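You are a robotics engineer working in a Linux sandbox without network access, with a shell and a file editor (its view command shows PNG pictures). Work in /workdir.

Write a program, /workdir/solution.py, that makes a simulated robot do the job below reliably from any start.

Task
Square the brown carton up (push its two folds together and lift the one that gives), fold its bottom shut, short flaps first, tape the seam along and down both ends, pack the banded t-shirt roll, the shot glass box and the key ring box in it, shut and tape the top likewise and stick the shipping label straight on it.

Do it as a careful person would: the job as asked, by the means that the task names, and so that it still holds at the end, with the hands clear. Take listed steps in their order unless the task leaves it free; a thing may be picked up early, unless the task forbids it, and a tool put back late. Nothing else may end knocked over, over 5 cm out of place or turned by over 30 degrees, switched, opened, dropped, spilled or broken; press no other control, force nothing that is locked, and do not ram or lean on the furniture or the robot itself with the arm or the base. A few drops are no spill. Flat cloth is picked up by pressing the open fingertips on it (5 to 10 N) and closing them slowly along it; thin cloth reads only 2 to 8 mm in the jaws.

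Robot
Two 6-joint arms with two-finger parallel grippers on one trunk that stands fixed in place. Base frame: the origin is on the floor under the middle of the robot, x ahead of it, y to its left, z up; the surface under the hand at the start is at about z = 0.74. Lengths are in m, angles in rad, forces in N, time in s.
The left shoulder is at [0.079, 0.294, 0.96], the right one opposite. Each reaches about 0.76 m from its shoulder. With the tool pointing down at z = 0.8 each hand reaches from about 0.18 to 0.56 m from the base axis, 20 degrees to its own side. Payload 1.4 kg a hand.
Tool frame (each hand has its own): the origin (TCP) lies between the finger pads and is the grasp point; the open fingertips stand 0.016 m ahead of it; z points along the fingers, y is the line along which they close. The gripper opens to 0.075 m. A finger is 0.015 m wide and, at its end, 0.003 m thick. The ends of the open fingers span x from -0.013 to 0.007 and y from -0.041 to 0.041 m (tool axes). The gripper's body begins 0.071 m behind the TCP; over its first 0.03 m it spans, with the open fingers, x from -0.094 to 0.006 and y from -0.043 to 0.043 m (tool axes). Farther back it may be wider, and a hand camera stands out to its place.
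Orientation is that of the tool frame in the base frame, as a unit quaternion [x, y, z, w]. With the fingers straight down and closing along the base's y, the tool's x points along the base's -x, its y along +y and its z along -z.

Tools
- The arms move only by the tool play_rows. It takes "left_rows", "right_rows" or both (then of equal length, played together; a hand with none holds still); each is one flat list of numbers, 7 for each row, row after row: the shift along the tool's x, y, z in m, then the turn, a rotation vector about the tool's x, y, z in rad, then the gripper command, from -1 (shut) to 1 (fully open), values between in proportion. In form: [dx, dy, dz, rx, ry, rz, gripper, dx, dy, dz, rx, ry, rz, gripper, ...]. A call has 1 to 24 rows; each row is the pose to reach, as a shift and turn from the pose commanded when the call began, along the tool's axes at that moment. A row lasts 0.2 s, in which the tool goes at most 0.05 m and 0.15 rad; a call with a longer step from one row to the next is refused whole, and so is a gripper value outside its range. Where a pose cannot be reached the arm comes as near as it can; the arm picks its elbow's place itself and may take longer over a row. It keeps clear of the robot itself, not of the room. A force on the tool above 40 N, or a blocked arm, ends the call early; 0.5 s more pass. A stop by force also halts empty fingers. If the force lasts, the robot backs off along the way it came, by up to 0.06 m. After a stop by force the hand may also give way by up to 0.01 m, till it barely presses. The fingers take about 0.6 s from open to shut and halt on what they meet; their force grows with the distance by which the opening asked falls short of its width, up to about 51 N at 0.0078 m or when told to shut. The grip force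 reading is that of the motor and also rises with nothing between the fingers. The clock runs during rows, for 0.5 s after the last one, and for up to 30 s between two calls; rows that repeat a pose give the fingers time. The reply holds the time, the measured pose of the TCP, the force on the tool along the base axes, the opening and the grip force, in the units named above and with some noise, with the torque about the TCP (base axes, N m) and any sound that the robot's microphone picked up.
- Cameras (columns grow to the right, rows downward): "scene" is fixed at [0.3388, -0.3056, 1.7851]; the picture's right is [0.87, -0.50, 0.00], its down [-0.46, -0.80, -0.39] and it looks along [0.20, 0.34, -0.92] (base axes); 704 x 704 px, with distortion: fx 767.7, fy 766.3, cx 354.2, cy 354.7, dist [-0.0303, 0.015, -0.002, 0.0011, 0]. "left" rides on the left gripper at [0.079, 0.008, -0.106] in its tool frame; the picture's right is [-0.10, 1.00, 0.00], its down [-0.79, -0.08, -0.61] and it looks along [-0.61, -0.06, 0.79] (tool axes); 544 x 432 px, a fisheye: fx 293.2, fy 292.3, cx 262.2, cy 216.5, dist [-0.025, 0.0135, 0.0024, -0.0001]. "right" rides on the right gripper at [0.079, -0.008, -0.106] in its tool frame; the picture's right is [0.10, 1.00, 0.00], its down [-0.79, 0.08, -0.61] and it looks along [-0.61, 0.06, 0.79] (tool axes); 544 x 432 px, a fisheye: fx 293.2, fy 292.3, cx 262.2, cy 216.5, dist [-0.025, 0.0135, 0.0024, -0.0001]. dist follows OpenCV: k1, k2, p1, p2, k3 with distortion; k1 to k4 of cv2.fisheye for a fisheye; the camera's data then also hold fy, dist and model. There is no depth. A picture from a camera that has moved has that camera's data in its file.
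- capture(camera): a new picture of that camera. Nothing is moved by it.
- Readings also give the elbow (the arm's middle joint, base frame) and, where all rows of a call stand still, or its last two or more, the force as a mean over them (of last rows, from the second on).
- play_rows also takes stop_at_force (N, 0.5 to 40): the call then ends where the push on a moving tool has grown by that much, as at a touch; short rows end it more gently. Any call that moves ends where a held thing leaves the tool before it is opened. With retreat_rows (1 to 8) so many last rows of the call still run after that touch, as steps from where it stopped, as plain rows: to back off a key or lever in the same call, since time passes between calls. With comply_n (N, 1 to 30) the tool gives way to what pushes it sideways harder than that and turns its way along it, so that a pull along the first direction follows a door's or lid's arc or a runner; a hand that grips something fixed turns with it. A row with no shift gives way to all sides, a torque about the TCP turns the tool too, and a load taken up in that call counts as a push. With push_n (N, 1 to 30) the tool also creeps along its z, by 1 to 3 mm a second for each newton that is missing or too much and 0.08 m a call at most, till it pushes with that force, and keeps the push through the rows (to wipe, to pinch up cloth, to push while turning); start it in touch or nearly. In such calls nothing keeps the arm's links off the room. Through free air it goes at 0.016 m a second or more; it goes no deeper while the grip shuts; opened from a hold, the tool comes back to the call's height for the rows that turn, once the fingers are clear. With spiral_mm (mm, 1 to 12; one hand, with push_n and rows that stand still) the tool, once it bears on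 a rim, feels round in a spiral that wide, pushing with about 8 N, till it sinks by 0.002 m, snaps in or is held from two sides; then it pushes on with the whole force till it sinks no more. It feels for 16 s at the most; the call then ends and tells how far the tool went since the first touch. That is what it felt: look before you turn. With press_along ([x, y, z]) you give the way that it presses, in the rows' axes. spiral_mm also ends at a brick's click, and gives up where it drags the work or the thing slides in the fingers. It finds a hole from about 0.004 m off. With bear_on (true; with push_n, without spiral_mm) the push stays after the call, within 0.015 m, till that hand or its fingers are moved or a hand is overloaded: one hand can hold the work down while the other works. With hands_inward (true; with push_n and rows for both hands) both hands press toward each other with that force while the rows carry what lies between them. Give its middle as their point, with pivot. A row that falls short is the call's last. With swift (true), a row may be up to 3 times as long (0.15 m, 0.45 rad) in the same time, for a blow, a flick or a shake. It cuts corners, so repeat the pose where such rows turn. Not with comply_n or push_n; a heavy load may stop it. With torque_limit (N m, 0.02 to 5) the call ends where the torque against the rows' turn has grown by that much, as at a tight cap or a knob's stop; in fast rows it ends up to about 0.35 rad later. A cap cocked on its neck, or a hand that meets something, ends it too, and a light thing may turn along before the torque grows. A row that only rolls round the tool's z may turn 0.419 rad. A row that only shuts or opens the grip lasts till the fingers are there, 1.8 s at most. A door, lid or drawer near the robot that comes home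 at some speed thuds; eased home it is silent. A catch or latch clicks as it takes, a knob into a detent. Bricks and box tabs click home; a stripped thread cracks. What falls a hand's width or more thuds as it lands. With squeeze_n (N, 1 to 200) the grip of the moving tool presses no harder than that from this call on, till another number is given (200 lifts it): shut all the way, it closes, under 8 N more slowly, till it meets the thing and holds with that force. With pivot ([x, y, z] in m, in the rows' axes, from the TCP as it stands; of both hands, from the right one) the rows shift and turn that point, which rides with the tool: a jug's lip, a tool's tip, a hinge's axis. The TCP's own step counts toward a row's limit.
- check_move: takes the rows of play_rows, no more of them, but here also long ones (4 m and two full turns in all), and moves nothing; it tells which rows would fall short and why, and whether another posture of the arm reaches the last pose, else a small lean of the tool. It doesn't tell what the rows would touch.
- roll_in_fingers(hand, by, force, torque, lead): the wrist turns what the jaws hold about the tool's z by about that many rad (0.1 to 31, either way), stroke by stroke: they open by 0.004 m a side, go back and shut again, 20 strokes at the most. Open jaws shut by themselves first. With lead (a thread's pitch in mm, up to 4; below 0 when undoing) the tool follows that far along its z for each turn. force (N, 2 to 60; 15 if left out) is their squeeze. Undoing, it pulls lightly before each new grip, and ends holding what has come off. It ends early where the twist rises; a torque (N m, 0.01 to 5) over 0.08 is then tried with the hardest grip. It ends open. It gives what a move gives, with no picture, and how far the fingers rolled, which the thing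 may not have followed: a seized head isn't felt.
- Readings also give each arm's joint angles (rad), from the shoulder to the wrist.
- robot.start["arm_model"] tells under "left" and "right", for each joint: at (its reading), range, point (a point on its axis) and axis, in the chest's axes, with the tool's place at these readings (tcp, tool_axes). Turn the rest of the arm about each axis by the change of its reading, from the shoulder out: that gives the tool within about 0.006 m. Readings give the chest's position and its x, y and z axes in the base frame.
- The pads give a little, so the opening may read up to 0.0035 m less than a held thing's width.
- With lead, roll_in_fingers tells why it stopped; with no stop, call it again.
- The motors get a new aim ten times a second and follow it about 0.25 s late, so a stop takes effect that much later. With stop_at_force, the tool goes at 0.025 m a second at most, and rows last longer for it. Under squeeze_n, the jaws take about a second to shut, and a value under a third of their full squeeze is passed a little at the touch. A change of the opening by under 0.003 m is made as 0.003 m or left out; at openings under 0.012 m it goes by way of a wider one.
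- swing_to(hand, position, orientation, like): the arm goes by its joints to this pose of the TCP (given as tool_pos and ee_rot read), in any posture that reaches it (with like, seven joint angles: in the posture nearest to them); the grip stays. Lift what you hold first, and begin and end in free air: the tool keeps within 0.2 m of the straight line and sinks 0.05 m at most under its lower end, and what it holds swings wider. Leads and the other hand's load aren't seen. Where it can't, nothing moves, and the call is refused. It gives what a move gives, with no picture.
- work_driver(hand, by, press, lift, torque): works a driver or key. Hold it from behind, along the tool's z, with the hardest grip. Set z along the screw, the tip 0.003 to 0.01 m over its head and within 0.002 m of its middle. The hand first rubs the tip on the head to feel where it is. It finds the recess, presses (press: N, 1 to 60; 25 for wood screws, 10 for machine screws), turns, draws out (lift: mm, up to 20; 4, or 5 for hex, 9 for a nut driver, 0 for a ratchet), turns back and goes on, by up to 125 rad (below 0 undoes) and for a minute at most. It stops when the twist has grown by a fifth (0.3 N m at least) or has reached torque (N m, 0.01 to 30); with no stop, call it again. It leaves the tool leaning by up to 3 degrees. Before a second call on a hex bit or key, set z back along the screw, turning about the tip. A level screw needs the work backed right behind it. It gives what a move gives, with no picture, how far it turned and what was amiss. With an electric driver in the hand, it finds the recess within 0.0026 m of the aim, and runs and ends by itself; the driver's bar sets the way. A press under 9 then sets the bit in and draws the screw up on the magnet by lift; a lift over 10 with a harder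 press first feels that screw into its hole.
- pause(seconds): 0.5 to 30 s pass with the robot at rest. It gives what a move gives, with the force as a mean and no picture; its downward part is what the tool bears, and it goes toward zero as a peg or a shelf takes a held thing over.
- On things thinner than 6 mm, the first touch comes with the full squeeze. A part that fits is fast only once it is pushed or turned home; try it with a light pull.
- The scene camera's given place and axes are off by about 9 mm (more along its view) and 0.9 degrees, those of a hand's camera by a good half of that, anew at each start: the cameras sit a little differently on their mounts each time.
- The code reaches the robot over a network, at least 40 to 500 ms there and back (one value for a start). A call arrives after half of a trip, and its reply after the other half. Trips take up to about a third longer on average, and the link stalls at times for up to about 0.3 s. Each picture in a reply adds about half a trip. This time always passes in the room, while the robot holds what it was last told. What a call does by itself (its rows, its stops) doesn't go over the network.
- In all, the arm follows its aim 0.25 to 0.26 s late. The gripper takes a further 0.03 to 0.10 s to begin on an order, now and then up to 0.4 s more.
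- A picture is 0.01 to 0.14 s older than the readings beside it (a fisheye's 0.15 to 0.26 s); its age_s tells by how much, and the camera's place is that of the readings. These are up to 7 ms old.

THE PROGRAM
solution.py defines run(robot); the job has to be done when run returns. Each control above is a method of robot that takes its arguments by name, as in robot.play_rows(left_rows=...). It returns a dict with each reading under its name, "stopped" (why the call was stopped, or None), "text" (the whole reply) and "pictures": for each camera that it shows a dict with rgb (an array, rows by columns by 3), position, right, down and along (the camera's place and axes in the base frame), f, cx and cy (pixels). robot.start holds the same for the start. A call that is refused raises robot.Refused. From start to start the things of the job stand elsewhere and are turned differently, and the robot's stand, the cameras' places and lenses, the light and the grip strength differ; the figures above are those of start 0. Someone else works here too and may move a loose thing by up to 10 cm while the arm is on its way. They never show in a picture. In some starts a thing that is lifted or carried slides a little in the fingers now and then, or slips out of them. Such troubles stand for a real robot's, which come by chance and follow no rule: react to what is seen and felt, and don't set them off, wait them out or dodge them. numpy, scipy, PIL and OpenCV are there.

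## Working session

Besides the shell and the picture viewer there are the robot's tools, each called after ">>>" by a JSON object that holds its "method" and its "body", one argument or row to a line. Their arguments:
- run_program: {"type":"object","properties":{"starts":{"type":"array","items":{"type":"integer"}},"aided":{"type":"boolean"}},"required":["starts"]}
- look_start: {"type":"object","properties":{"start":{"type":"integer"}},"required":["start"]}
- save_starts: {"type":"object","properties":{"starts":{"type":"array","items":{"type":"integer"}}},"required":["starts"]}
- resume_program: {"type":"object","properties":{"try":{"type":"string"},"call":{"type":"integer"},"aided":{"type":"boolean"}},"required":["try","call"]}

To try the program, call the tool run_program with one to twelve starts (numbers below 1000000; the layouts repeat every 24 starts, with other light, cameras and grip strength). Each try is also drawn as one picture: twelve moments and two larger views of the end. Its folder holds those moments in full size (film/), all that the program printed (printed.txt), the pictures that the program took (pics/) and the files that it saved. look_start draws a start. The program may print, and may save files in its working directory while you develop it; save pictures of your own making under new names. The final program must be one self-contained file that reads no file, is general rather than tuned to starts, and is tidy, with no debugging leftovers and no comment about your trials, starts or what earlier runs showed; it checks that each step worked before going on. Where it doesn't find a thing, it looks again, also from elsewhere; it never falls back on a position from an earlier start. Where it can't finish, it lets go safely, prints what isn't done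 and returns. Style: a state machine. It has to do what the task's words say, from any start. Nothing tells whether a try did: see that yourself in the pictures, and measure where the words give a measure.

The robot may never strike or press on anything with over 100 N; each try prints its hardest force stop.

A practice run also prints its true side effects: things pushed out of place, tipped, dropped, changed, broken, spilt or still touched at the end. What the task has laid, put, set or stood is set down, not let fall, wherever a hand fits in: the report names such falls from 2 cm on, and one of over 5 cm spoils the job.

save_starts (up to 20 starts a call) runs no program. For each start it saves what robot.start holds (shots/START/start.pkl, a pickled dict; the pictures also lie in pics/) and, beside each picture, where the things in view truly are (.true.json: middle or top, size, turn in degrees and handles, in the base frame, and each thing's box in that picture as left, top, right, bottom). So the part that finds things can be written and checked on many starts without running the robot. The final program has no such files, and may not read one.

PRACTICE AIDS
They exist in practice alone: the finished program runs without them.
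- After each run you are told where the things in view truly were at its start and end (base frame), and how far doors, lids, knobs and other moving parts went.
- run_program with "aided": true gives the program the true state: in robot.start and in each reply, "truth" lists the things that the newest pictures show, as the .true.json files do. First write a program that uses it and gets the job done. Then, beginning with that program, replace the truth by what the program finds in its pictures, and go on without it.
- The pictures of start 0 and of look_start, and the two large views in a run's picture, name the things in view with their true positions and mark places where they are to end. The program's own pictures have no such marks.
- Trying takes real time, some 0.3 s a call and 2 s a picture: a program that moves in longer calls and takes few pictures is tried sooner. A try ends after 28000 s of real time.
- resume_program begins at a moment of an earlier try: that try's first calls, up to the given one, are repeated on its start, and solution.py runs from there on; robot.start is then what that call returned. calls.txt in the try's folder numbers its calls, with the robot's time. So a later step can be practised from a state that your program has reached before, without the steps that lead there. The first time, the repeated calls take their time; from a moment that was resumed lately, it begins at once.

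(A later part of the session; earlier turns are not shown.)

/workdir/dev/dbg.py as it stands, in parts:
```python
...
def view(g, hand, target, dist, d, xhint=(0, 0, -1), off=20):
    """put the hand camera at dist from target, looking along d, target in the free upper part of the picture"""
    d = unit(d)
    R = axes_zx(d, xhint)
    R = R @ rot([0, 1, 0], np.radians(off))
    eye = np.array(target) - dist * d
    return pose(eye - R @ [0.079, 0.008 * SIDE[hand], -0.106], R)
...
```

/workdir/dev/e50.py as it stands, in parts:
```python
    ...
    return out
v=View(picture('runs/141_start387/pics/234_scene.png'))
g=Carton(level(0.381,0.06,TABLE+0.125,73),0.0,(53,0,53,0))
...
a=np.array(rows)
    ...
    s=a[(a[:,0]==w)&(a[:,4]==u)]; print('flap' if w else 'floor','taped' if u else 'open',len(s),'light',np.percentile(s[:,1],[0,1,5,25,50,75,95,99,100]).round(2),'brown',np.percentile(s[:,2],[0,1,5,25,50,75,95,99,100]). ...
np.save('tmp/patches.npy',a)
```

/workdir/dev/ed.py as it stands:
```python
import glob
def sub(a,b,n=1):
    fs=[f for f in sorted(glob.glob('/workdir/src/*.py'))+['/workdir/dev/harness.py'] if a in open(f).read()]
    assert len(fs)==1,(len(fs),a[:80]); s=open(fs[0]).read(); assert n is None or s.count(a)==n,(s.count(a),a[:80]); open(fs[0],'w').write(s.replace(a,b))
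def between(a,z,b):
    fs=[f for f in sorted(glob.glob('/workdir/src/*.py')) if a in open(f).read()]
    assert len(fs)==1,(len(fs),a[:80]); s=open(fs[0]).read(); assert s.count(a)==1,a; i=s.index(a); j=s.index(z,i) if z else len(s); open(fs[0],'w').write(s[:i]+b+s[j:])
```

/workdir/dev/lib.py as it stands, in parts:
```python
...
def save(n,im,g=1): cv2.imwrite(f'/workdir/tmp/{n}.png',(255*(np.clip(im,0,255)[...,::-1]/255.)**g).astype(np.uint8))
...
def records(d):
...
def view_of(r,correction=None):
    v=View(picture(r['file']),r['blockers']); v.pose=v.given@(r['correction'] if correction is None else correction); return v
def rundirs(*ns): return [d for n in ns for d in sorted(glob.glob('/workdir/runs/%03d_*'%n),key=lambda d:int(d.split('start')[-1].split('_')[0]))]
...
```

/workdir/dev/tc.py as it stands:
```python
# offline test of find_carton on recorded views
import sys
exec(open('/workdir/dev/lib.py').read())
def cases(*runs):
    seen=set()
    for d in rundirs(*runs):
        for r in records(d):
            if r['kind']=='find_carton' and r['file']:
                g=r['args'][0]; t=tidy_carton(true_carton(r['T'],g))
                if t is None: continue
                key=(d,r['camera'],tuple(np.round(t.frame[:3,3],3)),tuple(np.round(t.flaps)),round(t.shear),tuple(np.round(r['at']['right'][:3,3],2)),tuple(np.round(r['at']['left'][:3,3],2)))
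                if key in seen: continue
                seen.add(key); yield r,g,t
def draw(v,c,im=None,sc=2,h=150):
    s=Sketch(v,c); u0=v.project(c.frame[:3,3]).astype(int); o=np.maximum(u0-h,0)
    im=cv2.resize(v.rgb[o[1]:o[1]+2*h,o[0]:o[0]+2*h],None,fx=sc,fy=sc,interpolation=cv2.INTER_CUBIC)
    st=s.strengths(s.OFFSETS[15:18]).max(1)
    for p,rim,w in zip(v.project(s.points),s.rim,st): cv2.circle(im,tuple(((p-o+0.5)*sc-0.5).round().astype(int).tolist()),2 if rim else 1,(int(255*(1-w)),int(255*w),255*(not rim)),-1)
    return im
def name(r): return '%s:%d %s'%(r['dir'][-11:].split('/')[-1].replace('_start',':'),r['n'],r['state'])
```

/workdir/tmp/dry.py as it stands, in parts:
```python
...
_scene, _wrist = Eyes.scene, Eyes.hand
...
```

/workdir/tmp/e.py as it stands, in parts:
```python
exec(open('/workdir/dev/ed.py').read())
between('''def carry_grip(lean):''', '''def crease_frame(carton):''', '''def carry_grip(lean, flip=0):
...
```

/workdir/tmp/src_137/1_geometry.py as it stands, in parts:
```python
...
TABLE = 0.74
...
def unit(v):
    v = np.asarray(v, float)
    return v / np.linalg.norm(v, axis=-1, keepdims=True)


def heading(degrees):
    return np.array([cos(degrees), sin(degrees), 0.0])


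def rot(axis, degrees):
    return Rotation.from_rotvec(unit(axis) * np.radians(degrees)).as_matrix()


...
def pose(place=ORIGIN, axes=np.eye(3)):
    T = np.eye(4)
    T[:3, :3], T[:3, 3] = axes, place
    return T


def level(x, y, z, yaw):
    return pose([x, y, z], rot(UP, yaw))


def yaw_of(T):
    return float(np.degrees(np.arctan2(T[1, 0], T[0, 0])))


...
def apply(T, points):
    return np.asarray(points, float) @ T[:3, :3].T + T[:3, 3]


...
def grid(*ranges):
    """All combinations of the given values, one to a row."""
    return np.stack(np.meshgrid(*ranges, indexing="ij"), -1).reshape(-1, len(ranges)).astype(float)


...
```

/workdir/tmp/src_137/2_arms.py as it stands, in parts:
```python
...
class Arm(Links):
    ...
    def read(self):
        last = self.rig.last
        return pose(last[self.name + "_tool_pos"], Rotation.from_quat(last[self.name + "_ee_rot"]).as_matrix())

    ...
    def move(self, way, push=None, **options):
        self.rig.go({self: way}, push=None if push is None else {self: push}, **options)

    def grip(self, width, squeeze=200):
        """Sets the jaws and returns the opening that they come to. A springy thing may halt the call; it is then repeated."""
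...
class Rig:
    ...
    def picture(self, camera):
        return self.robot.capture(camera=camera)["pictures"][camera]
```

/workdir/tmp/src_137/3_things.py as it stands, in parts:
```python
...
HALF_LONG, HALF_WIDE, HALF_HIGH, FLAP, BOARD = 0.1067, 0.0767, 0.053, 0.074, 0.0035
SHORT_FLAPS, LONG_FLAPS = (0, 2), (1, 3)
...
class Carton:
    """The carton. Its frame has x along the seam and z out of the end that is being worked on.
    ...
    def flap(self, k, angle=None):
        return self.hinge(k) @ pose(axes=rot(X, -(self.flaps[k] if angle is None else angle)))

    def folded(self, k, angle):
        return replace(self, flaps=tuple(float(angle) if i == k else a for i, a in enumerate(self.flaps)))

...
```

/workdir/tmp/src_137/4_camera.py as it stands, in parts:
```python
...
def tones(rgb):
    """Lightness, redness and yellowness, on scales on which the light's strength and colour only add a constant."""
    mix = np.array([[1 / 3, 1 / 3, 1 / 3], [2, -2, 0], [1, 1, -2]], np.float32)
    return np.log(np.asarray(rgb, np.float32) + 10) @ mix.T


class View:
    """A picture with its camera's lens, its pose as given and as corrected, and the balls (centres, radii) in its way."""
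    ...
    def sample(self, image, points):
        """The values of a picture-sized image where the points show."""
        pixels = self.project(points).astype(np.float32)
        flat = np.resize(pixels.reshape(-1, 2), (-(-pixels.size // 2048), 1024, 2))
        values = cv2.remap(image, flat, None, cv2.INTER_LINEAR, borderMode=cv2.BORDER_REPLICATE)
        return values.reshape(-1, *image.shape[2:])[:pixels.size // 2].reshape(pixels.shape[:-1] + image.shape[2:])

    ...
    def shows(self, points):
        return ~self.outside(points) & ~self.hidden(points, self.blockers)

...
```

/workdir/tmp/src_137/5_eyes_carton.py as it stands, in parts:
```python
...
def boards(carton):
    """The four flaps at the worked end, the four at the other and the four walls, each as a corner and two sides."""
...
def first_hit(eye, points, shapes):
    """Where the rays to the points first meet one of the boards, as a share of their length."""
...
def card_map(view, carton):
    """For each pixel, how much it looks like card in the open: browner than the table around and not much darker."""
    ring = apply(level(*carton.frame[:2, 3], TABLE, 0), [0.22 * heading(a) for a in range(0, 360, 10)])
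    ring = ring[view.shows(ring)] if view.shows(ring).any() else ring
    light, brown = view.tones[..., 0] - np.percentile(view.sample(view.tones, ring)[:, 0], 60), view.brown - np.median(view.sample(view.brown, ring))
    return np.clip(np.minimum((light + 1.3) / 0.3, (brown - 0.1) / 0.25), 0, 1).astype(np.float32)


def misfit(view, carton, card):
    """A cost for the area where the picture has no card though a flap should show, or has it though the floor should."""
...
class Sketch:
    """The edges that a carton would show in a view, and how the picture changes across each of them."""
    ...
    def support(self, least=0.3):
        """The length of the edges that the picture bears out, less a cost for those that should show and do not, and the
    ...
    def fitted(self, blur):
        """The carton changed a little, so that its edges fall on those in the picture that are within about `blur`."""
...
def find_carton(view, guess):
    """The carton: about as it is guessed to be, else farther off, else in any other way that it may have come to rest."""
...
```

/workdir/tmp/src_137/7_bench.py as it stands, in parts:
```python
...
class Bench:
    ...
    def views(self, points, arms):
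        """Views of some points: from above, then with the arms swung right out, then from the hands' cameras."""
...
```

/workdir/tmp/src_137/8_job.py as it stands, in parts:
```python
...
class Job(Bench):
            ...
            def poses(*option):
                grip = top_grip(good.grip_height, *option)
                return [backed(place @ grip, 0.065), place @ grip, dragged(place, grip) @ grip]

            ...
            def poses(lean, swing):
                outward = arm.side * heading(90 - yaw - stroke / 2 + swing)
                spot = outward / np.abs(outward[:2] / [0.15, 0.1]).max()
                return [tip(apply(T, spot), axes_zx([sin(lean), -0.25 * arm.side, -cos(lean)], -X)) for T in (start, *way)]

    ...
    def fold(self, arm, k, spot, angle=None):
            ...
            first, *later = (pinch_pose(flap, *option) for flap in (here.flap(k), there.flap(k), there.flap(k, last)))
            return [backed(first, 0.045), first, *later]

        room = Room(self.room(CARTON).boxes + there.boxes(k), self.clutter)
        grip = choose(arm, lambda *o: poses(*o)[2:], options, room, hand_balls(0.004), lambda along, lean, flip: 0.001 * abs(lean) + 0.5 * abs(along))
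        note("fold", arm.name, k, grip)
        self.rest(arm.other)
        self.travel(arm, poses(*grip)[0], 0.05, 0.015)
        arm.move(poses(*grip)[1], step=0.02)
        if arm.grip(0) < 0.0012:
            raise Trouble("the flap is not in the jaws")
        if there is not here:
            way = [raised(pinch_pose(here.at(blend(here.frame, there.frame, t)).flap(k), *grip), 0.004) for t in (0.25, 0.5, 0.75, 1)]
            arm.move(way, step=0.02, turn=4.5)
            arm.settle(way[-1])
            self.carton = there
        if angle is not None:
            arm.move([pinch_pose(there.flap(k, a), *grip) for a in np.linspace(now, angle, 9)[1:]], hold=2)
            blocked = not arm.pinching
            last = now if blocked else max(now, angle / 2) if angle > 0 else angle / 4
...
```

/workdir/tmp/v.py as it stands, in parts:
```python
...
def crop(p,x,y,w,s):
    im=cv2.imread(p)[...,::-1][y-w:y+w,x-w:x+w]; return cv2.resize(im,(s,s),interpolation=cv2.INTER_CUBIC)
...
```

```bash
cd /workdir && grep -n "stop\|force" runs/141_start382/calls.txt | head; ls runs/141_start382/film; ls runs/141_start382/pics | grep png | tr '\n' ' '; sed -n '/^class Arm/,/^class Rig/p' src/2_arms.py | grep -v "^\s*note(" | cut -c1-175; sed -n '/^class Rig/,$p' src/2_arms.py | grep -v "^\s*note(" | cut -c1-175
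```

```text
00_0s.png
01_142s.png
02_280s.png
03_427s.png
04_537s.png
05_721s.png
06_764s.png
07_875s.png
08_917s.png
09_1044s.png
10_1095s.png
11_1120s.png
000_left.png 000_right.png 000_scene.png 004_scene.png 010_left.png 013_left.png 017_left.png 021_left.png 024_left.png 028_left.png 032_left.png 035_left.png 042_right.png 046_right.png 049_right.png 053_right.png 056_right.png 060_right.png 064_right.png 067_right.png 070_scene.png 071_scene.png 075_left.png 077_left.png 081_right.png 082_scene.png 083_scene.png 086_right.png 097_scene.png 100_right.png 113_scene.png 116_right.png 124_scene.png 126_right.png 137_scene.png 151_scene.png 177_scene.png 191_scene.png 192_scene.png 195_left.png 196_scene.png 206_scene.png 208_left.png 219_scene.png 220_scene.png 221_scene.png 232_scene.png 245_scene.png 253_scene.png 254_scene.png 272_scene.png 273_scene.png 274_scene.png 275_scene.png 285_scene.png 295_scene.png 304_scene.png 307_left.png 312_left.png 315_left.png 322_left.png 327_left.png 349_scene.png 350_scene.png 363_scene.png 364_scene.png 366_scene.png 370_left.png 380_scene.png 381_scene.png 384_right.png 387_right.png 397_scene.png 398_scene.png 401_right.png 404_right.png 414_scene.png 415_scene.png 416_scene.png 427_scene.png 437_scene.png 445_scene.png 446_scene.png 463_scene.png 464_scene.png 465_scene.png 466_scene.png 476_scene.png 486_scene.png 495_scene.png 498_left.png 503_left.png 506_left.png 512_left.png 517_left.png 539_scene.png 541_scene.png 543_left.png 553_scene.png 554_scene.png 555_scene.png 566_scene.png 582_scene.png 596_scene.png 597_scene.png class Arm(Links):
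    """An arm that is moved by true tool poses in the base frame, with its give under loads and pushes allowed for."""

    def __init__(self, rig, name, side):
        super().__init__(side)
        self.rig, self.name, self.other, self.load, self.held = rig, name, None, Load(), None
        self.jaws, self.sent, self.goal, self.push = self.opening, self.read, self.at, ORIGIN

    def take_aim(self):
        """Gives the arm its aim as a pose rather than a step, since a stopped call leaves it unknown."""
        try:
            self.rig.last = self.rig.robot.swing_to(hand=self.name, position=self.sent[:3, 3].tolist(), like=list(self.rig.last[self.name + "_joint angles"]),
                                                    orientation=Rotation.from_matrix(self.sent[:3, :3]).as_quat().tolist())
        except self.rig.robot.Refused:
            self.sent, self.goal, self.push = self.read, self.at, ORIGIN

    def adopt(self, links):
        self.offsets, self.base = links.offsets, links.base
        self.goal = self.true_pose(self.sent)

    @property
    def read(self):
        last = self.rig.last
        return pose(last[self.name + "_tool_pos"], Rotation.from_quat(last[self.name + "_ee_rot"]).as_matrix())

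    @property
    def at(self):
        return self.true_pose(self.read)

    @property
    def opening(self):
        return self.rig.last[self.name + "_finger_gap"]

    @property
    def pinching(self):
        """Whether the shut jaws have card between them, and are not prised open by it."""
        return 0.0012 < self.opening < 0.014

    @property
    def miss(self):
        return apart(self.at, self.goal)[0]

    @property
    def tool(self):
        return np.vstack([hand_balls(max(self.opening, self.jaws)), self.load.balls])

    def shape(self, T=None):
        return self.balls(self.solve(self.at if T is None else T)[0], self.tool)

    def aim(self, T, push):
        """The pose to ask for so that the tool is at T while it bears its load and exerts the push."""
        q, load = self.solve(T)[0], self.load
        nearby = self.forward(q + np.vstack([np.zeros(6), 1e-5 * np.eye(6)]))[0]
        work = (nearby @ [*load.middle, 1])[:, 2] * load.weight + (nearby @ [*load.point, 1])[:, :3] @ push
        return Links(self.side).forward(q + (work[1:] - work[0]) / 1e-5 / JOINT_STIFFNESS)[0]

    def move(self, way, push=None, **options):
        self.rig.go({self: way}, push=None if push is None else {self: push}, **options)

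    def grip(self, width, squeeze=200):
        """Sets the jaws and returns the opening that they come to. A springy thing may halt the call; it is then repeated."""
        goal, self.jaws = self.goal, width
        try:
            self.move(goal, hold=4, squeeze_n=squeeze)
        except Trouble:
            self.move(goal, hold=3, squeeze_n=squeeze)
        return self.opening

    def settle(self, goal, rounds=1):
        """Takes out what friction and load have left between the tool and a place."""
        for _ in range(rounds):
            miss = goal[:3, 3] - self.at[:3, 3]
            if np.linalg.norm(miss) > 0.0015:
                self.move(moved(self.goal, np.clip(miss, -0.015, 0.015)), step=0.006)

    def travel(self, goal, room, width=None, margin=0.02):
        """Sets the jaws and goes to a pose through free air."""
        if self.reach(goal) < -0.02:
            raise Trouble(f"the {self.name} hand cannot reach")
        if width is not None and width != self.jaws:
            self.jaws = width
            self.move(self.goal, ORIGIN)
        centres, radii = self.other.shape()
        radii[1:4] += GUARDED_ELBOW
        q, cut = find_way(self, self.goal, goal, self.tool, replace(room, other_arm=(centres, radii)), margin)
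        if cut > 0.8 * margin:
            raise Trouble(f"the {self.name} arm finds no free way")
        self.push = ORIGIN
        self.rig.play({self: thinned([self.goal, *self.forward(q[1:-1])[0], goal]) + [goal]})


class Rig:
class Rig:
    """The link to the robot, which plays the moves of one arm or of both."""

    def __init__(self, robot):
        self.robot, self.last, self.sounds = robot, robot.start, []
        self.arms = left, right = Arm(self, "left", 1.0), Arm(self, "right", -1.0)
        left.other, right.other = right, left

    def play(self, paths, pushes=None, **options):
        """Plays equally long lists of poses, one for each arm that moves."""
        count = len(next(iter(paths.values())))
        pushes = pushes or {arm: [arm.push] * count for arm in paths}
        table, before = [], {arm: arm.sent for arm in paths}
        for k in range(count):
            aims = {arm: arm.aim(paths[arm][k], pushes[arm][k]) for arm in paths}
            n = int(max(max(d / 0.049, a / 8.45) for d, a in (apart(before[arm], aims[arm]) for arm in paths))) + 1
            table += [{arm: blend(before[arm], aims[arm], (i + 1) / n) for arm in paths} for i in range(n)]
            before = aims
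        for part in np.array_split(np.arange(len(table)), -(-len(table) // 24)):
            rows = {}
            for arm in paths:
                grip = np.clip(2 * arm.jaws / WIDE_OPEN - 1, -1, 1)
                steps = [inv(arm.sent) @ table[k][arm] for k in part]
                rows[arm.name + "_rows"] = [round(float(v), 6) for D in steps
                                            for v in (*D[:3, 3], *Rotation.from_matrix(D[:3, :3]).as_rotvec(), grip)]
            try:
                self.last = self.robot.play_rows(**rows, **options)
            except self.robot.Refused as refusal:
                raise Trouble(f"a move was refused: {refusal}") from None
            self.sounds += re.findall(r"\w+", " ".join(re.findall(r"heard: (.*)", self.last["text"])))
            for arm in paths:
                arm.sent, arm.goal, arm.push = table[part[-1]][arm], paths[arm][-1], pushes[arm][-1]
            if trouble := self.last["stopped"] or ("out of reach" in self.last["text"] and "a pose was out of reach"):
                for arm in paths:
                    arm.sent, arm.goal, arm.push = arm.aim(arm.at, ORIGIN), arm.at, ORIGIN
                for arm in self.arms:
                    arm.take_aim()
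                raise Trouble(trouble)

    def go(self, ways, step=0.04, turn=8.0, hold=0, push=None, **options):
        """Moves arms together through their poses, by at most `step` and `turn` a row, and adds `hold` rows at rest.

        `push` gives for an arm the force to exert at each of its poses, or one force for all; it stays until changed."""
        push = push or {}
        ways = {arm: np.reshape(ways.get(arm, arm.goal), (-1, 4, 4)) for arm in self.arms if arm in ways or arm in push}
        legs = max(len(way) for way in ways.values())
        ways = {arm: [arm.goal, *way, *[way[-1]] * (legs - len(way))] for arm, way in ways.items()}
        forces = {arm: [arm.push, *np.broadcast_to(push.get(arm, arm.push), (legs, 3))] for arm in ways}
        paths, pushes = {arm: [] for arm in ways}, {arm: [] for arm in ways}
        for k in range(legs):
            gaps = [apart(way[k], way[k + 1]) for way in ways.values()]
            change = max(np.linalg.norm(f[k + 1] - f[k]) for f in forces.values())
            n = max(1, int(np.ceil(max(change / 3, *(max(d / step, a / turn) for d, a in gaps)) - 1e-6)))
            shares = [(i + 1) / n for i in range(n)] + [1.0] * (hold if k == legs - 1 else 0)
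            for arm, way in ways.items():
                paths[arm] += [blend(way[k], way[k + 1], t) for t in shares]
                pushes[arm] += [forces[arm][k] + t * (forces[arm][k + 1] - forces[arm][k]) for t in shares]
        self.play(paths, pushes, **options)

    def picture(self, camera):
        return self.robot.capture(camera=camera)["pictures"][camera]
```

```bash
cd /workdir && sed -i "s#^v=View(picture('runs/141_start387/pics/234_scene.png'))#v=View(picture('runs/141_start387/pics/234_scene.png'),(np.array([[0.,0,0]]),np.array([0.01])))#" dev/e50.py && time python3 dev/e50.py; sed -n '95,112p;512,545p' runs/141_start382/calls.txt | tr '\n' ';'; python3 - <<'E'
from PIL import Image
W=Image.new('RGB',(1400,700))
for i,f in enumerate(['113_scene','116_right','124_scene','126_right','555_scene','566_scene','582_scene','597_scene']):
    im=Image.open(f'runs/141_start382/pics/{f}.png').convert('RGB'); im.thumbnail((350,350)); W.paste(im.point(lambda x:int(255*(x/255)**.7)),((i%4)*350,(i//4)*350))
W.save('tmp/a.png')
E
```

```text
(54.35424270489487, -1.3926118510777008, 53.33470387990377, 1.4810122497667189) [0.382 0.052 0.865] 73.23993533529712 3.893138091834279
(53.499539720299886, -1.355847169875634, 51.78637492338757, 1.4608682861315758) [[ 1.   -1.12  0.96  0.43]
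 [ 1.   -0.24  0.71  0.43]
 [ 0.   -1.68  0.35  0.43]]
-9 [0.167 0.494] 0.027
0 [0.184 0.517] 0.027
6 [0.27  0.616] 0.027
12 [0.276 0.595] 0.034
24 [0.24 0.55] 0.056
36 [0.242 0.55 ] 0.071
45 [0.251 0.559] 0.092
48 [0.254 0.562] 0.102
51 [0.309 0.619] 0.112
54 [0.321 0.63 ] 0.119
60 [0.272 0.579] 0.125
75 [0.254 0.558] 0.178
90 [0.301 0.644] 0.172
95 165.2 s play_rows;96 165.3 s capture;97 166.8 s play_rows;98 169.4 s play_rows;99 171.0 s play_rows;100 172.8 s play_rows;101 173.8 s play_rows;102 176.9 s play_rows;103 176.9 s capture;104 181.2 s play_rows;105 181.3 s capture;106 182.9 s play_rows;107 185.9 s play_rows;108 187.1 s play_rows;109 194.7 s play_rows;110 196.1 s play_rows;111 197.1 s play_rows;112 198.9 s play_rows;512 1039.2 s play_rows;513 1040.2 s play_rows;514 1042.8 s play_rows;515 1042.9 s capture;516 1043.7 s capture;517 1045.5 s capture;518 1047.6 s play_rows;519 1048.6 s play_rows;520 1051.9 s play_rows;521 1053.5 s play_rows;522 1054.3 s play_rows;523 1056.1 s play_rows;524 1056.9 s play_rows;525 1058.7 s play_rows;526 1061.6 s play_rows;527 1065.1 s play_rows;528 1065.2 s capture;529 1069.0 s play_rows;530 1072.2 s play_rows;531 1073.2 s play_rows;532 1076.4 s play_rows;533 1077.7 s play_rows;534 1078.5 s swing_to;535 1079.3 s swing_to;536 1080.0 s play_rows;537 1081.6 s play_rows;538 1083.0 s play_rows;539 1083.8 s play_rows;540 1085.7 s play_rows;541 1087.1 s play_rows;542 1089.9 s play_rows;543 1094.6 s play_rows;544 1094.7 s capture;545 1097.0 s play_rows;Traceback (most recent call last):
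  File "/workdir/dev/e50.py", line 29, in <module>
    s=a[(a[:,0]==w)&(a[:,4]==u)]; print('flap' if w else 'floor','taped' if u else 'open',len(s),'light',np.percentile(s[:,1],[0,1,5,25,50,75,95,99,100]).round(2),'brown',np.percentile(s[:,2],[0,1,5,25,50,75,95,99,100]).round(2))
         ~^^^^^
IndexError: too many indices for array: array is 1-dimensional, but 2 were indexed

real	0m18.225s
user	0m18.503s
sys	0m0.331s
```

View /workdir/tmp/a.png

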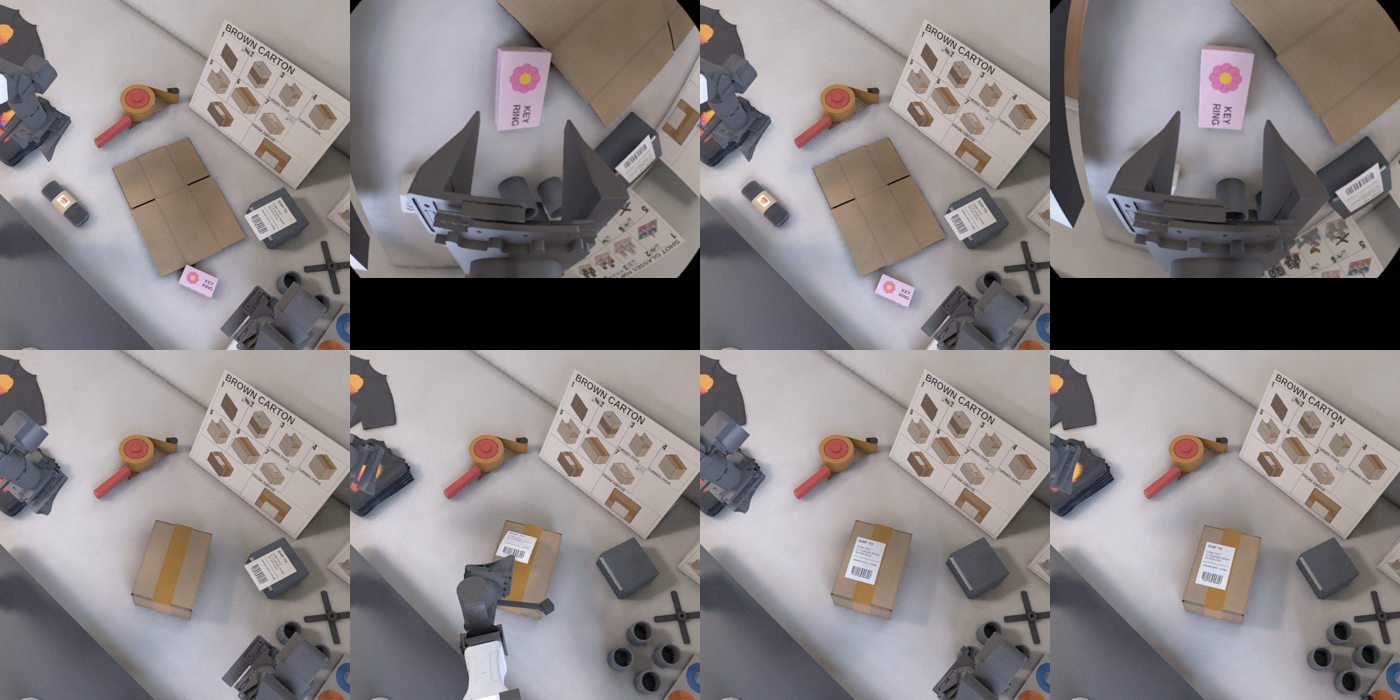

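```bash
cd /workdir && cat > dev/e51.py <<'E'
exec(open('/workdir/dev/tc.py').read())
import collections
c=collections.Counter()
for d in sorted(glob.glob('/workdir/runs/*/views.pkl')):
    d=os.path.dirname(d); n=int(os.path.basename(d)[:3])
    if n<70: continue
    try: R=records(d)
    except Exception as e: continue
    k=[r for r in R if r['kind']=='find_carton' and r['file']]
    c[n,bool(k and k[0]['truth'])]+=len(k)
print(sorted(c.items()))
R=records(rundirs(134)[0]); r=[r for r in R if r['kind']=='find_carton'][5]; print(r.keys(), r['carton'], r.get('result'))
E
python3 dev/e51.py; grep -n "find_carton\|def record\|def recorded" dev/harness.py | head
```

```text
[((70, False), 0), ((71, True), 3), ((72, False), 0), ((73, False), 0), ((74, True), 1), ((75, False), 0), ((76, True), 16), ((77, True), 2), ((78, False), 0), ((79, True), 12), ((80, True), 20), ((81, True), 7), ((82, True), 168), ((83, False), 0), ((84, True), 262), ((85, False), 0), ((86, True), 244), ((87, True), 537), ((88, False), 0), ((89, False), 0), ((90, False), 0), ((91, False), 0), ((92, False), 0), ((93, True), 1), ((94, False), 0), ((95, False), 0), ((96, True), 4), ((97, False), 0), ((98, False), 0), ((99, False), 0), ((101, False), 0), ((102, True), 1), ((103, False), 0), ((103, True), 405), ((107, False), 0), ((107, True), 381), ((108, True), 2), ((109, True), 1), ((110, True), 2), ((111, True), 12), ((112, False), 0), ((112, True), 419), ((113, True), 691), ((116, True), 462), ((117, True), 4), ((119, True), 109), ((120, False), 0), ((121, False), 0), ((122, False), 0), ((126, False), 6), ((127, False), 450), ((128, False), 2), ((129, False), 459), ((130, False), 423), ((131, False), 0), ((132, False), 0), ((133, False), 0), ((134, False), 453), ((135, False), 3), ((136, False), 0)]
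dict_keys(['kind', 'n', 'camera', 'state', 'done', 'truth', 'blockers', 'correction', 'args', 'at', 'read', 'opening', 'held', 'places', 'carton', 'file', 'dir', 'T']) ('carton', array([[ 0.297, -0.955,  0.   ,  0.363],
       [ 0.955,  0.297,  0.   ,  0.066],
       [ 0.   ,  0.   ,  1.   ,  0.865],
       [ 0.   ,  0.   ,  0.   ,  1.   ]]), np.float64(15.135730622227362), (-2.8739123929577977, 3.868681568815848, 2.3661653677428074, -3.599819261052288), (0.0, 0.0, 0.0, 0.0)) None
89:def record(kind, view, *args):
107:_real = {n: globals().get(n) for n in ("find_flat", "find_carton", "find_held_shut", "find_thing", "gun_grip", "label_error")}
119:def find_carton(view, guess, *a): return _both("carton", "find_carton", view, (guess, *a), tidy_carton(true_carton(view.truth, guess)), show_carton)
```

```bash
cd /workdir && cat > dev/e52.py <<'E'
exec(open('/workdir/dev/tc.py').read())
from multiprocessing import Pool
def patch_stats(view,carton):
    ring = apply(level(*carton.frame[:2, 3], TABLE, 0), [0.22 * heading(a) for a in range(0, 360, 10)])
    ring = ring[view.shows(ring)] if view.shows(ring).any() else ring
    L=view.sample(view.tones, ring)[:, 0]; l0=np.percentile(L,60); b0=np.median(view.sample(view.brown, ring))
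    patches = [(carton.flap(k) @ pose([0, -0.002, FLAP / 2], rot(X, 90)), 0.065, 0.03, 1) for k in range(4)]
    patches.append((level(*carton.frame[:2, 3], TABLE + 0.012, yaw_of(carton.frame)), 0.085, 0.055, 0))
    shapes=boards(carton); out=[]
    for k,(T, hl, hw, wanted) in enumerate(patches):
        points = apply(T, grid(np.linspace(-hl, hl, 7), np.linspace(-hw, hw, 5), [0]))
        shown = (first_hit(view.eye, points, shapes) > 0.998) & view.shows(points)
        w=max(unit(view.eye - T[:3, 3]) @ T[:3, 2], 0)*shown.mean()
        if w>0.2 and (k==4 or carton.flaps[k]<70 or k in LONG_FLAPS): out.append((wanted,np.median(view.sample(view.tones,points[shown])[:,0])-l0,np.median(view.sample(view.brown,points[shown]))-b0,l0-np.percentile(L,35)))
    return out
C=[c for c in cases(103,107,112,113,116) if c[2].standing and c[0]['camera']=='scene' and max(c[2].flaps)<89]
def one(i):
    r,g,t=C[i]; return [(*o,min(t.under)>75,i) for o in patch_stats(view_of(r),t)]
cv2.setNumThreads(1)
with Pool(2) as p: a=np.array(sum(p.map(one,range(0,len(C),2)),[]))
for w in (1,0):
  for u in (0,1):
    s=a[(a[:,0]==w)&(a[:,4]==u)]; print('flap' if w else 'floor','taped' if u else 'open',len(s),'light',np.percentile(s[:,1],[0,1,5,25,50,75,95,99,100]).round(2),'brown',np.percentile(s[:,2],[0,1,5,25,50,75,95,99,100]).round(2))
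np.save('tmp/patches.npy',a)
im=np.full((700,1400,3),255,np.uint8)
for j in (0,1):
  for w,l,b,dl,u,i in a:
    col=(200,0,0) if w else ((0,0,255) if u else (0,160,0))
    cv2.circle(im,(int(j*700+(l+j*dl+3)*200),int(650-(b+0.2)*400)),2,col,-1)
  for l in np.arange(-3,0.5,0.5): cv2.line(im,(int(j*700+(l+3)*200),0),(int(j*700+(l+3)*200),700),(200,200,200)); cv2.putText(im,str(l),(int(j*700+(l+3)*200),690),0,0.4,(0,0,0))
  for b in np.arange(0,1.4,0.2): cv2.line(im,(0,int(650-(b+0.2)*400)),(1400,int(650-(b+0.2)*400)),(200,200,200)); cv2.putText(im,'%.1f'%b,(0,int(650-(b+0.2)*400)),0,0.4,(0,0,0))
  for l,b in ((-1.12,0.96),(-1.68,0.35)): cv2.circle(im,(int(j*700+(l+j*0.4+3)*200),int(650-(b+0.2)*400)),7,(0,0,0),2)
save('a',im)
E
time python3 dev/e52.py
```

```text
flap open 265 light [-0.93 -0.84 -0.69 -0.48 -0.28 -0.12  0.11  0.3   0.37] brown [0.24 0.28 0.36 0.54 0.73 0.88 1.08 1.15 1.28]
flap taped 255 light [-0.97 -0.9  -0.71 -0.48 -0.35 -0.17  0.08  0.18  0.29] brown [0.27 0.35 0.4  0.59 0.78 0.9  1.12 1.24 1.28]
floor open 140 light [-1.96 -1.84 -1.76 -1.45 -1.28 -1.18 -1.02 -0.94 -0.15] brown [-0.07 -0.02  0.09  0.24  0.35  0.46  0.57  0.67  0.73]
floor taped 188 light [-2.2  -2.1  -1.92 -1.71 -1.58 -1.38 -1.08 -0.94 -0.56] brown [0.14 0.15 0.28 0.5  0.63 0.92 1.25 1.31 1.41]
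real	0m11.503s
user	0m17.105s
sys	0m1.728s
```

View /workdir/tmp/a.png

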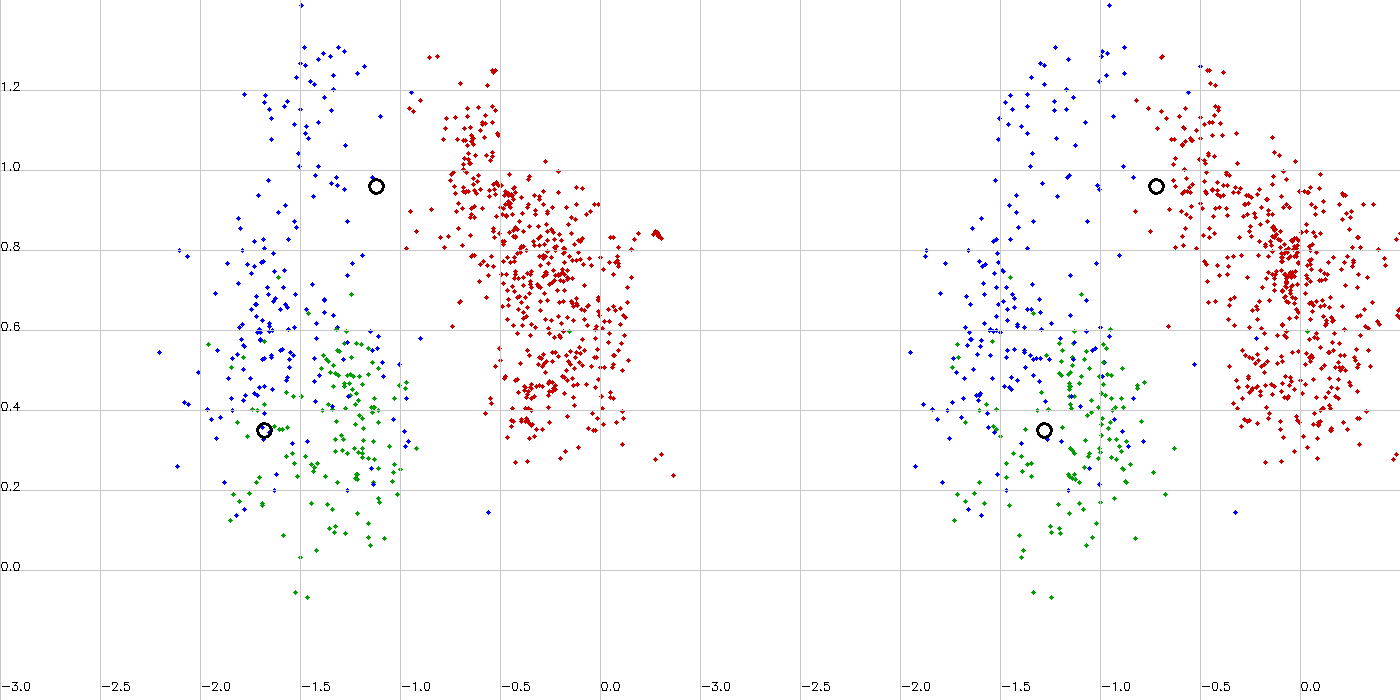

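```bash
cd /workdir && python3 - <<'E'
exec(open('dev/ed.py').read())
sub('''np.percentile(view.sample(view.tones, ring)[:, 0], 60), view.brown - np.median(view.sample(view.brown, ring))
    return np.clip(np.minimum((light + 1.3) / 0.3, (brown - 0.1) / 0.25), 0, 1).astype(np.float32)''','''np.percentile(view.sample(view.tones, ring)[:, 0], 35), view.brown - np.median(view.sample(view.brown, ring))
    return np.clip(np.minimum((light + 1.15 + 0.4 * np.minimum(brown - 0.8, 0)) / 0.3, (brown - 0.1) / 0.25), 0, 1).astype(np.float32)''')
sub('''how much it looks like card in the open: browner than the table around and not much darker."""''','''how much it looks like card in the open: browner than the table around, and not much darker than its shade."""''')
sub('''        arm.move(poses(*grip)[1], step=0.02)
        if arm.grip(0) < 0.0012:
''','''        arm.move(poses(*grip)[1], step=0.02)
        if arm.grip(0) < 0.0012:
            self.carton = here.folded(k, 50 if now < 25 else 0)
''')
E
cat > dev/e53.py <<'E'
exec(open('/workdir/dev/tc.py').read())
from multiprocessing import Pool
new_map=card_map
def old_map(view, carton):
    ring = apply(level(*carton.frame[:2, 3], TABLE, 0), [0.22 * heading(a) for a in range(0, 360, 10)])
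    ring = ring[view.shows(ring)] if view.shows(ring).any() else ring
    light, brown = view.tones[..., 0] - np.percentile(view.sample(view.tones, ring)[:, 0], 60), view.brown - np.median(view.sample(view.brown, ring))
    return np.clip(np.minimum((light + 1.3) / 0.3, (brown - 0.1) / 0.25), 0, 1).astype(np.float32)
C=[c for c in cases(103,107,112,113,116) if c[2].standing and max(c[2].flaps)<89][::5]
def margins(v,c,t):
    """per flap: worth of the true angle less the best wrong one"""
    global card_map
    out=[]
    sup={(k,a):Sketch(v,c.folded(k,a)).support()[0] for k in range(4) for a in [c.flaps[k],*range(-9,91,6)] if k in LONG_FLAPS or max(c.flaps[1],c.flaps[3])<20}
    for m in (old_map,new_map):
        card=m(v,c); w={ka:s-misfit(v,c.folded(*ka),card) for ka,s in sup.items()}
        out.append(min(max(x for (j,a),x in w.items() if j==k and abs(a-t[k])<10)-max(x for (j,a),x in w.items() if j==k and abs(a-t[k])>20) for k in {k for k,_ in w}))
    return out
def one(i):
    r,g,t=C[i]; v=view_of(r); c=Sketch(v,Sketch(v,t).fitted(0.006)).fitted(0.003)
    return margins(v,c,t.flaps)
cv2.setNumThreads(1)
for n in (234,235,243,258,273):
    v=View(picture(f'runs/141_start387/pics/{n}_scene.png'),(np.array([[0.,0,0]]),np.array([0.01])))
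    c=find_carton(v,Carton(level(0.381,0.06,TABLE+0.125,73),0.0,(8,0,53,0))); print(n,np.round(c.flaps),np.round(margins(v,c,(50,-1.5,48,-1.5)),3),flush=True)
with Pool(2) as p: a=np.array(p.map(one,range(len(C)),1))
print(len(a)); print(np.percentile(a,[0,1,2,5,10,25,50],axis=0).T)
for i in np.argsort(a.min(1))[:12]: print(name(C[i][0]),C[i][0]['camera'],np.round(C[i][2].flaps),a[i].round(3))
E
time python3 dev/e53.py
```

```text
234 [55. -1. 53.  1.] [-0.042  0.052]
235 [55. -1. 53.  1.] [-0.036  0.056]
243 [54. -1. 53.  2.] [-0.062  0.021]
258 [54. -1. 54.  2.] [-0.086  0.024]
273 [53. -1. 54.  2.] [-0.109  0.017]multiprocessing.pool.RemoteTraceback: 
"""
Traceback (most recent call last):
  File "/workdir/dev/e53.py", line 20, in one
    r,g,t=C[i]; v=view_of(r); c=Sketch(v,Sketch(v,t).fitted(0.006)).fitted(0.003)
                                         ~~~~~~~~~~~~~~~~~~^^^^^^^
  File "src", line 1044, in fitted
  File "src", line 1005, in strengths
  File "src", line 1003, in tones_at
  File "src", line 654, in sample
cv2.error: OpenCV(4.12.0) /io/opencv/modules/imgproc/src/imgwarp.cpp:1703: error: (-215:Assertion failed) !_map1.empty() in function 'remap'

"""

The above exception was the direct cause of the following exception:

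Traceback (most recent call last):
  File "/workdir/dev/e53.py", line 26, in <module>
    with Pool(2) as p: a=np.array(p.map(one,range(len(C)),1))
                                  ~~~~~^^^^^^^^^^^^^^^^^^^^^
cv2.error: OpenCV(4.12.0) /io/opencv/modules/imgproc/src/imgwarp.cpp:1703: error: (-215:Assertion failed) !_map1.empty() in function 'remap'


real	2m48.760s
user	4m11.371s
sys	0m0.918s
```

```bash
cd /workdir && python3 - <<'E'
from PIL import Image
import glob
W=Image.new('RGB',(1400,700))
a=sorted(glob.glob('runs/136_start354/pics/*.png')); print([x.split('/')[-1] for x in a][:30])
sc=[x for x in a if 'scene' in x][-1]
for i,f in enumerate(['runs/141_start381/pics/371_scene.png','runs/141_start381/pics/374_left.png','runs/141_start381/pics/378_left.png','runs/141_start381/pics/382_left.png',sc]+[x for x in a if 'left' in x][-10:-4:2]):
    im=Image.open(f).convert('RGB')
    if i==0: im=im.crop((180,180,530,530))
    im.thumbnail((350,350)); W.paste(im.point(lambda x:int(255*(x/255)**.7)),((i%4)*350,(i//4)*350))
W.save('tmp/b.png')
E
grep -v "^\s*note(" src/3_things.py | grep -n -i "gun\|ROLL\|HANDLE" | cut -c1-200; sed -n '/^class Look/,/^def still_there/p' src/5_eyes.py | grep -v "^\s*note(" | cut -c1-190
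```

```text
['372_scene.png', '375_scene.png', '378_left.png', '380_left.png', '382_left.png', '384_left.png', '386_left.png', '388_left.png', '390_left.png', '392_left.png', '394_left.png', '396_left.png', '401_right.png', '403_right.png', '405_right.png', '407_right.png', '409_right.png', '411_right.png', '413_right.png', '415_right.png', '417_right.png', '426_scene.png', '429_scene.png', '432_left.png', '434_left.png', '436_left.png', '438_left.png', '440_left.png', '442_left.png', '444_left.png']
66:GOODS = {"t-shirt roll": Good((0.15, 0.054, 0.04), "left", 0.026, 15, 0.036, 20),
69:CARTON, GUN, LABEL = "carton", "tape gun", "label"
71:# The gun's frame is in the middle of its handle, with x toward the head and z up while it lies on its side.
72:GUN_HEIGHT, GUN_WEIGHT, HANDLE_WIDTH, ROLLER_RADIUS = TABLE + 0.029, 3.8, 0.022, 0.0125
73:ROLLER, ROLL_TOP, GUN_MIDDLE = np.array([[0.234, -0.033, 0.0], [0.127, 0.027, 0.024], [0.115, 0.01, 0.0]])
75:GUN_BALLS = np.array([[-0.045, 0, 0, 0.02], [-0.015, 0, 0, 0.02], [0.015, 0, 0, 0.02], [0.05, 0, 0, 0.02], [0.127, 0.027, 0, 0.058],
81:HEIGHTS = {GUN: GUN_HEIGHT, LABEL: LABEL_HEIGHT}
86:    if name == GUN:
class Look:
    """How a thing looks from above: points of its top, in its own frame but at their true heights, and their tones.
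    Points that stand for the table around it also have the direction that leads away from it."""

    def __init__(self, points, colours, cell=0.004, outward=None):
        self.points, self.tones, self.cell, self.outward = points, colours, cell, outward

    @classmethod
    def painted(cls, spacing, *patches):
        """Patches painted one over the other, each (colour, height, x0, x1, y0, y1) or (colour, height, x, y, radius),
        in mm. A colour of None leaves the patch out, and TABLE_GREY stands for the table."""
        ticks = np.arange(-260 + spacing / 2, 260, spacing)
        points = grid(ticks, ticks, [0])
        colours, (x, y, _) = np.zeros((len(points), 4)), points.T
        for colour, height, *shape in patches:
            if len(shape) == 3:
                inside = np.hypot(x - shape[0], y - shape[1]) <= shape[2]
            else:
                inside = (shape[0] <= x) & (x <= shape[1]) & (shape[2] <= y) & (y <= shape[3])
            colours[inside], points[inside, 2] = (*colour, 1) if colour else 0, height
        used = colours[:, 3] > 0
        soft = cv2.GaussianBlur(colours.reshape(len(ticks), -1, 4), (0, 0), 1.1 / spacing).reshape(-1, 4)[used]
        points, on_thing = points[used] / 1000, (colours[used, :3] != TABLE_GREY).any(1)
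        flat = points * [1, 1, 0]
        outward = flat - flat[on_thing][KDTree(flat[on_thing]).query(flat)[1]]
        return cls(points + TABLE * UP, tones(soft[:, :3] / soft[:, 3:]), max(0.004, 0.002 * spacing),
                   outward / (np.linalg.norm(outward, axis=1, keepdims=True) + 1e-9))

    def likeness(self, view, points, shown=slice(None)):
        """How well the picture matches at each set of places for the points: 1 if fully, 0 if not at all."""
        seen, wanted = view.sample(view.tones, points[..., shown, :]), self.tones[shown]
        seen, wanted = seen - seen.mean(-2, keepdims=True), wanted - wanted.mean(0)
        return 2 * (seen * wanted).sum((-1, -2)) / ((seen ** 2).sum((-1, -2)) + (wanted ** 2).sum())

    def candidates(self, view, low, high, count=5):
        """The spots between two corners where the thing is most likely to lie."""
        n = int(np.linalg.norm(self.points[:, :2], axis=1).max() / self.cell) + 1
        xs, ys = (np.arange(a - n * self.cell, b + n * self.cell, self.cell / 2) for a, b in zip(low, high))
        plan = view.sample(view.tones, grid(xs, ys, [np.median(self.points[:, 2])])).reshape(len(xs), len(ys), 3)
        plan = cv2.resize(plan, None, fx=0.5, fy=0.5, interpolation=cv2.INTER_AREA)
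        yaws, scores = np.arange(0, 360, 10), []
        for yaw in yaws:
            cells = tuple(np.round(placed(self.points, np.array([[0, 0, yaw]]))[0, :, :2] / self.cell).astype(int).T + n)
            mask, pattern = np.zeros((2 * n + 1,) * 2, np.float32), np.zeros((2 * n + 1,) * 2 + (3,), np.float32)
            np.add.at(mask, cells, 1 / len(self.points))
            np.add.at(pattern, cells, (self.tones - self.tones.mean(0)) / len(self.points))
            means = [cv2.matchTemplate(image, mask, cv2.TM_CCORR) for image in (*cv2.split(plan), (plan ** 2).sum(-1))]
            spread = means[3] - sum(mean ** 2 for mean in means[:3])
            scores.append(2 * cv2.matchTemplate(plan, pattern, cv2.TM_CCORR) / (spread + self.tones.var(0).sum()))
        scores, spots = np.array(scores), []
        for _ in range(count):
            k, i, j = np.unravel_index(np.argmax(scores), scores.shape)
            spots.append((low[0] + i * self.cell, low[1] + j * self.cell, yaws[k]))
            scores[np.abs(wrapped(yaws - yaws[k])) < 60, max(i - 5, 0):i + 6, max(j - 5, 0):j + 6] = -1
        return np.array(spots)

    def fit(self, view, spot, least_shown=0.88, core=0.075):
        """The spot (x, y, yaw) nearby that matches best, and its likeness, if enough of the thing's core is in sight."""
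        ray = rot(UP, -spot[2]) @ (view.eye - [*spot[:2], TABLE])
        past_sides = np.abs(self.outward @ ray / ray[2]) * (self.points[:, 2] - TABLE)
        points, radii = self.points + self.outward * past_sides[:, None], np.linalg.norm(self.points[:, :2], axis=1)
        shown = view.shows(placed(points, np.array([spot]))[0])
        if min(shown[radii < core].mean(), shown.mean() + 0.3) < least_shown:
            return None, -1.0
        steps = self.cell * np.array([1, 1, np.degrees(1 / radii.mean())])
        return polish(lambda spots: self.likeness(view, placed(points, spots), shown), spot, steps, 5)

    def find(self, view, low=(0.18, -0.55), high=(0.78, 0.62)):
        return max((self.fit(view, spot) for spot in self.candidates(view, low, high)), key=lambda match: match[1])


TABLE_GREY, WHITE, DARK, RED, AMBER, BROWN = (140, 140, 140), (190, 190, 190), (42, 43, 47), (160, 52, 48), (150, 95, 42), (150, 116, 80)
BLUES = (125, 160, 175), (85, 132, 162), (62, 98, 145), (50, 62, 108)
LOOKS = {
    "t-shirt roll": Look.painted(
        2.5, (TABLE_GREY, 20, -88, 88, -39, 39), (None, 0, -81, 81, -32, 32), (DARK, 36, -73, 73, -22, 22),
        ((190, 150, 105), 38, -25, 25, -22, 22), ((215, 210, 210), 40, -16, 16, -11, 11), ((220, 125, 70), 40, 0, 0, 9)),
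    "shot glass box": Look.painted(
        1.5, (WHITE, 45, -43, 43, -21, 21), ((125, 125, 128), 45, 11, 36, 1, 9), ((120, 120, 123), 45, 8, 40, -9, -2),
        *[(blue, 45, x, 10.4 - 7.2 * k + 1.7 * cos(24 * (x + 30 + 2.4 * k)), 2) for x in range(-35, -1) for k, blue in enumerate(BLUES)]),
    "key ring box": Look.painted(
        1.5, ((200, 165, 190), 26, -44, 44, -24, 24), ((195, 90, 145), 26, -17, 0, 16), ((205, 175, 75), 26, -17, 0, 6),
        ((150, 124, 144), 26, 15, 38, 1, 11), ((145, 120, 138), 26, 13, 40, -11, -1)),
    GUN: Look.painted(
        3, (TABLE_GREY, 25, -75, 55, -33, 33), (None, 0, -68, 60, -22, 22), (RED, 44, -58, 58, -10, 10), (AMBER, 53, 127, 27, 52),
        (RED, 55, 127, 27, 37), (DARK, 56, 234, -33, 10)),
    LABEL: Look.painted(
        2, (DARK, 75, -30, 80, -56, 56), (WHITE, 75, -57, 57, -38, 38), ((115, 115, 115), 75, -45, -21, -26, 26),
        ((155, 155, 155), 75, 10, 50, -15, 33))}
LIKE_ENOUGH = {"shot glass box": 0.68, GUN: 0.8, LABEL: 0.85}
FLAT_LOOK = Look.painted(4, (TABLE_GREY, 5, -205, 205, -147, 147), (BROWN, 8, -182, 182, -125, 125), ((70, 55, 40), 10, 28, 32, -122, -52),
                         ((70, 55, 40), 10, 28, 32, 52, 122))
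PRINT_LOOK = Look.painted(1.5, (WHITE, 0, -38, 36, -34, 34), ((115, 115, 115), 0, -38, -21, -26, 26),
                          *[((140, 140, 140), 0, x - 1.6, x + 1.6, low, 31) for x, low in ((-6, -30), (3, -32), (14, -10), (21, -30), (28, -6))])


def key_ring_spot(view, spot):
    """The key ring box's round print matches at any angle. This turns a spot about it to where the pink ground and the lettering lie."""
    points, flower = LOOKS["key ring box"].points, -0.017 * X
    radii, (x, y, _) = np.linalg.norm((points - flower)[:, :2], axis=1), points.T
    middle = apply(level(spot[0], spot[1], 0, spot[2]), flower)
    spots = np.array([(*(middle - rot(UP, yaw) @ flower)[:2], yaw) for yaw in spot[2] + np.arange(0, 360, 2)])
    ink = cv2.morphologyEx(view.tones[..., 0], cv2.MORPH_BLACKHAT, np.ones((7, 7), np.uint8))
    pink = view.sample(view.tones, placed(points, spots)) @ [0, 1, -0.3]
    off_colour = np.minimum(np.abs(pink[:, radii > 0.019] - np.median(pink[:, np.abs(radii - 0.0215) < 0.002])), 0.25)
    lettering = view.sample(ink, placed(points[(np.abs(x - 0.0265) < 0.014) & (np.abs(y) < 0.011)], spots))
    return spots[np.argmax(lettering.mean(1) - 2 * off_colour.mean(1))]


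def matched_pose(view, name, spot):
    x, y, yaw = key_ring_spot(view, spot) if name == "key ring box" else spot
    return level(x, y, HEIGHTS.get(name, TABLE), yaw)


def find_thing(view, name, was=None):
    """The pose of a loose thing: near where it was, if that is given, or else anywhere on the table."""
    for area in [(was[:2, 3] - 0.15, was[:2, 3] + 0.15), ()] if was is not None else [()]:
        spot, likeness = LOOKS[name].find(view, *area)
        if likeness > LIKE_ENOUGH.get(name, 0.74):
            return matched_pose(view, name, spot)
    return None


def still_there(view, name, place):
```

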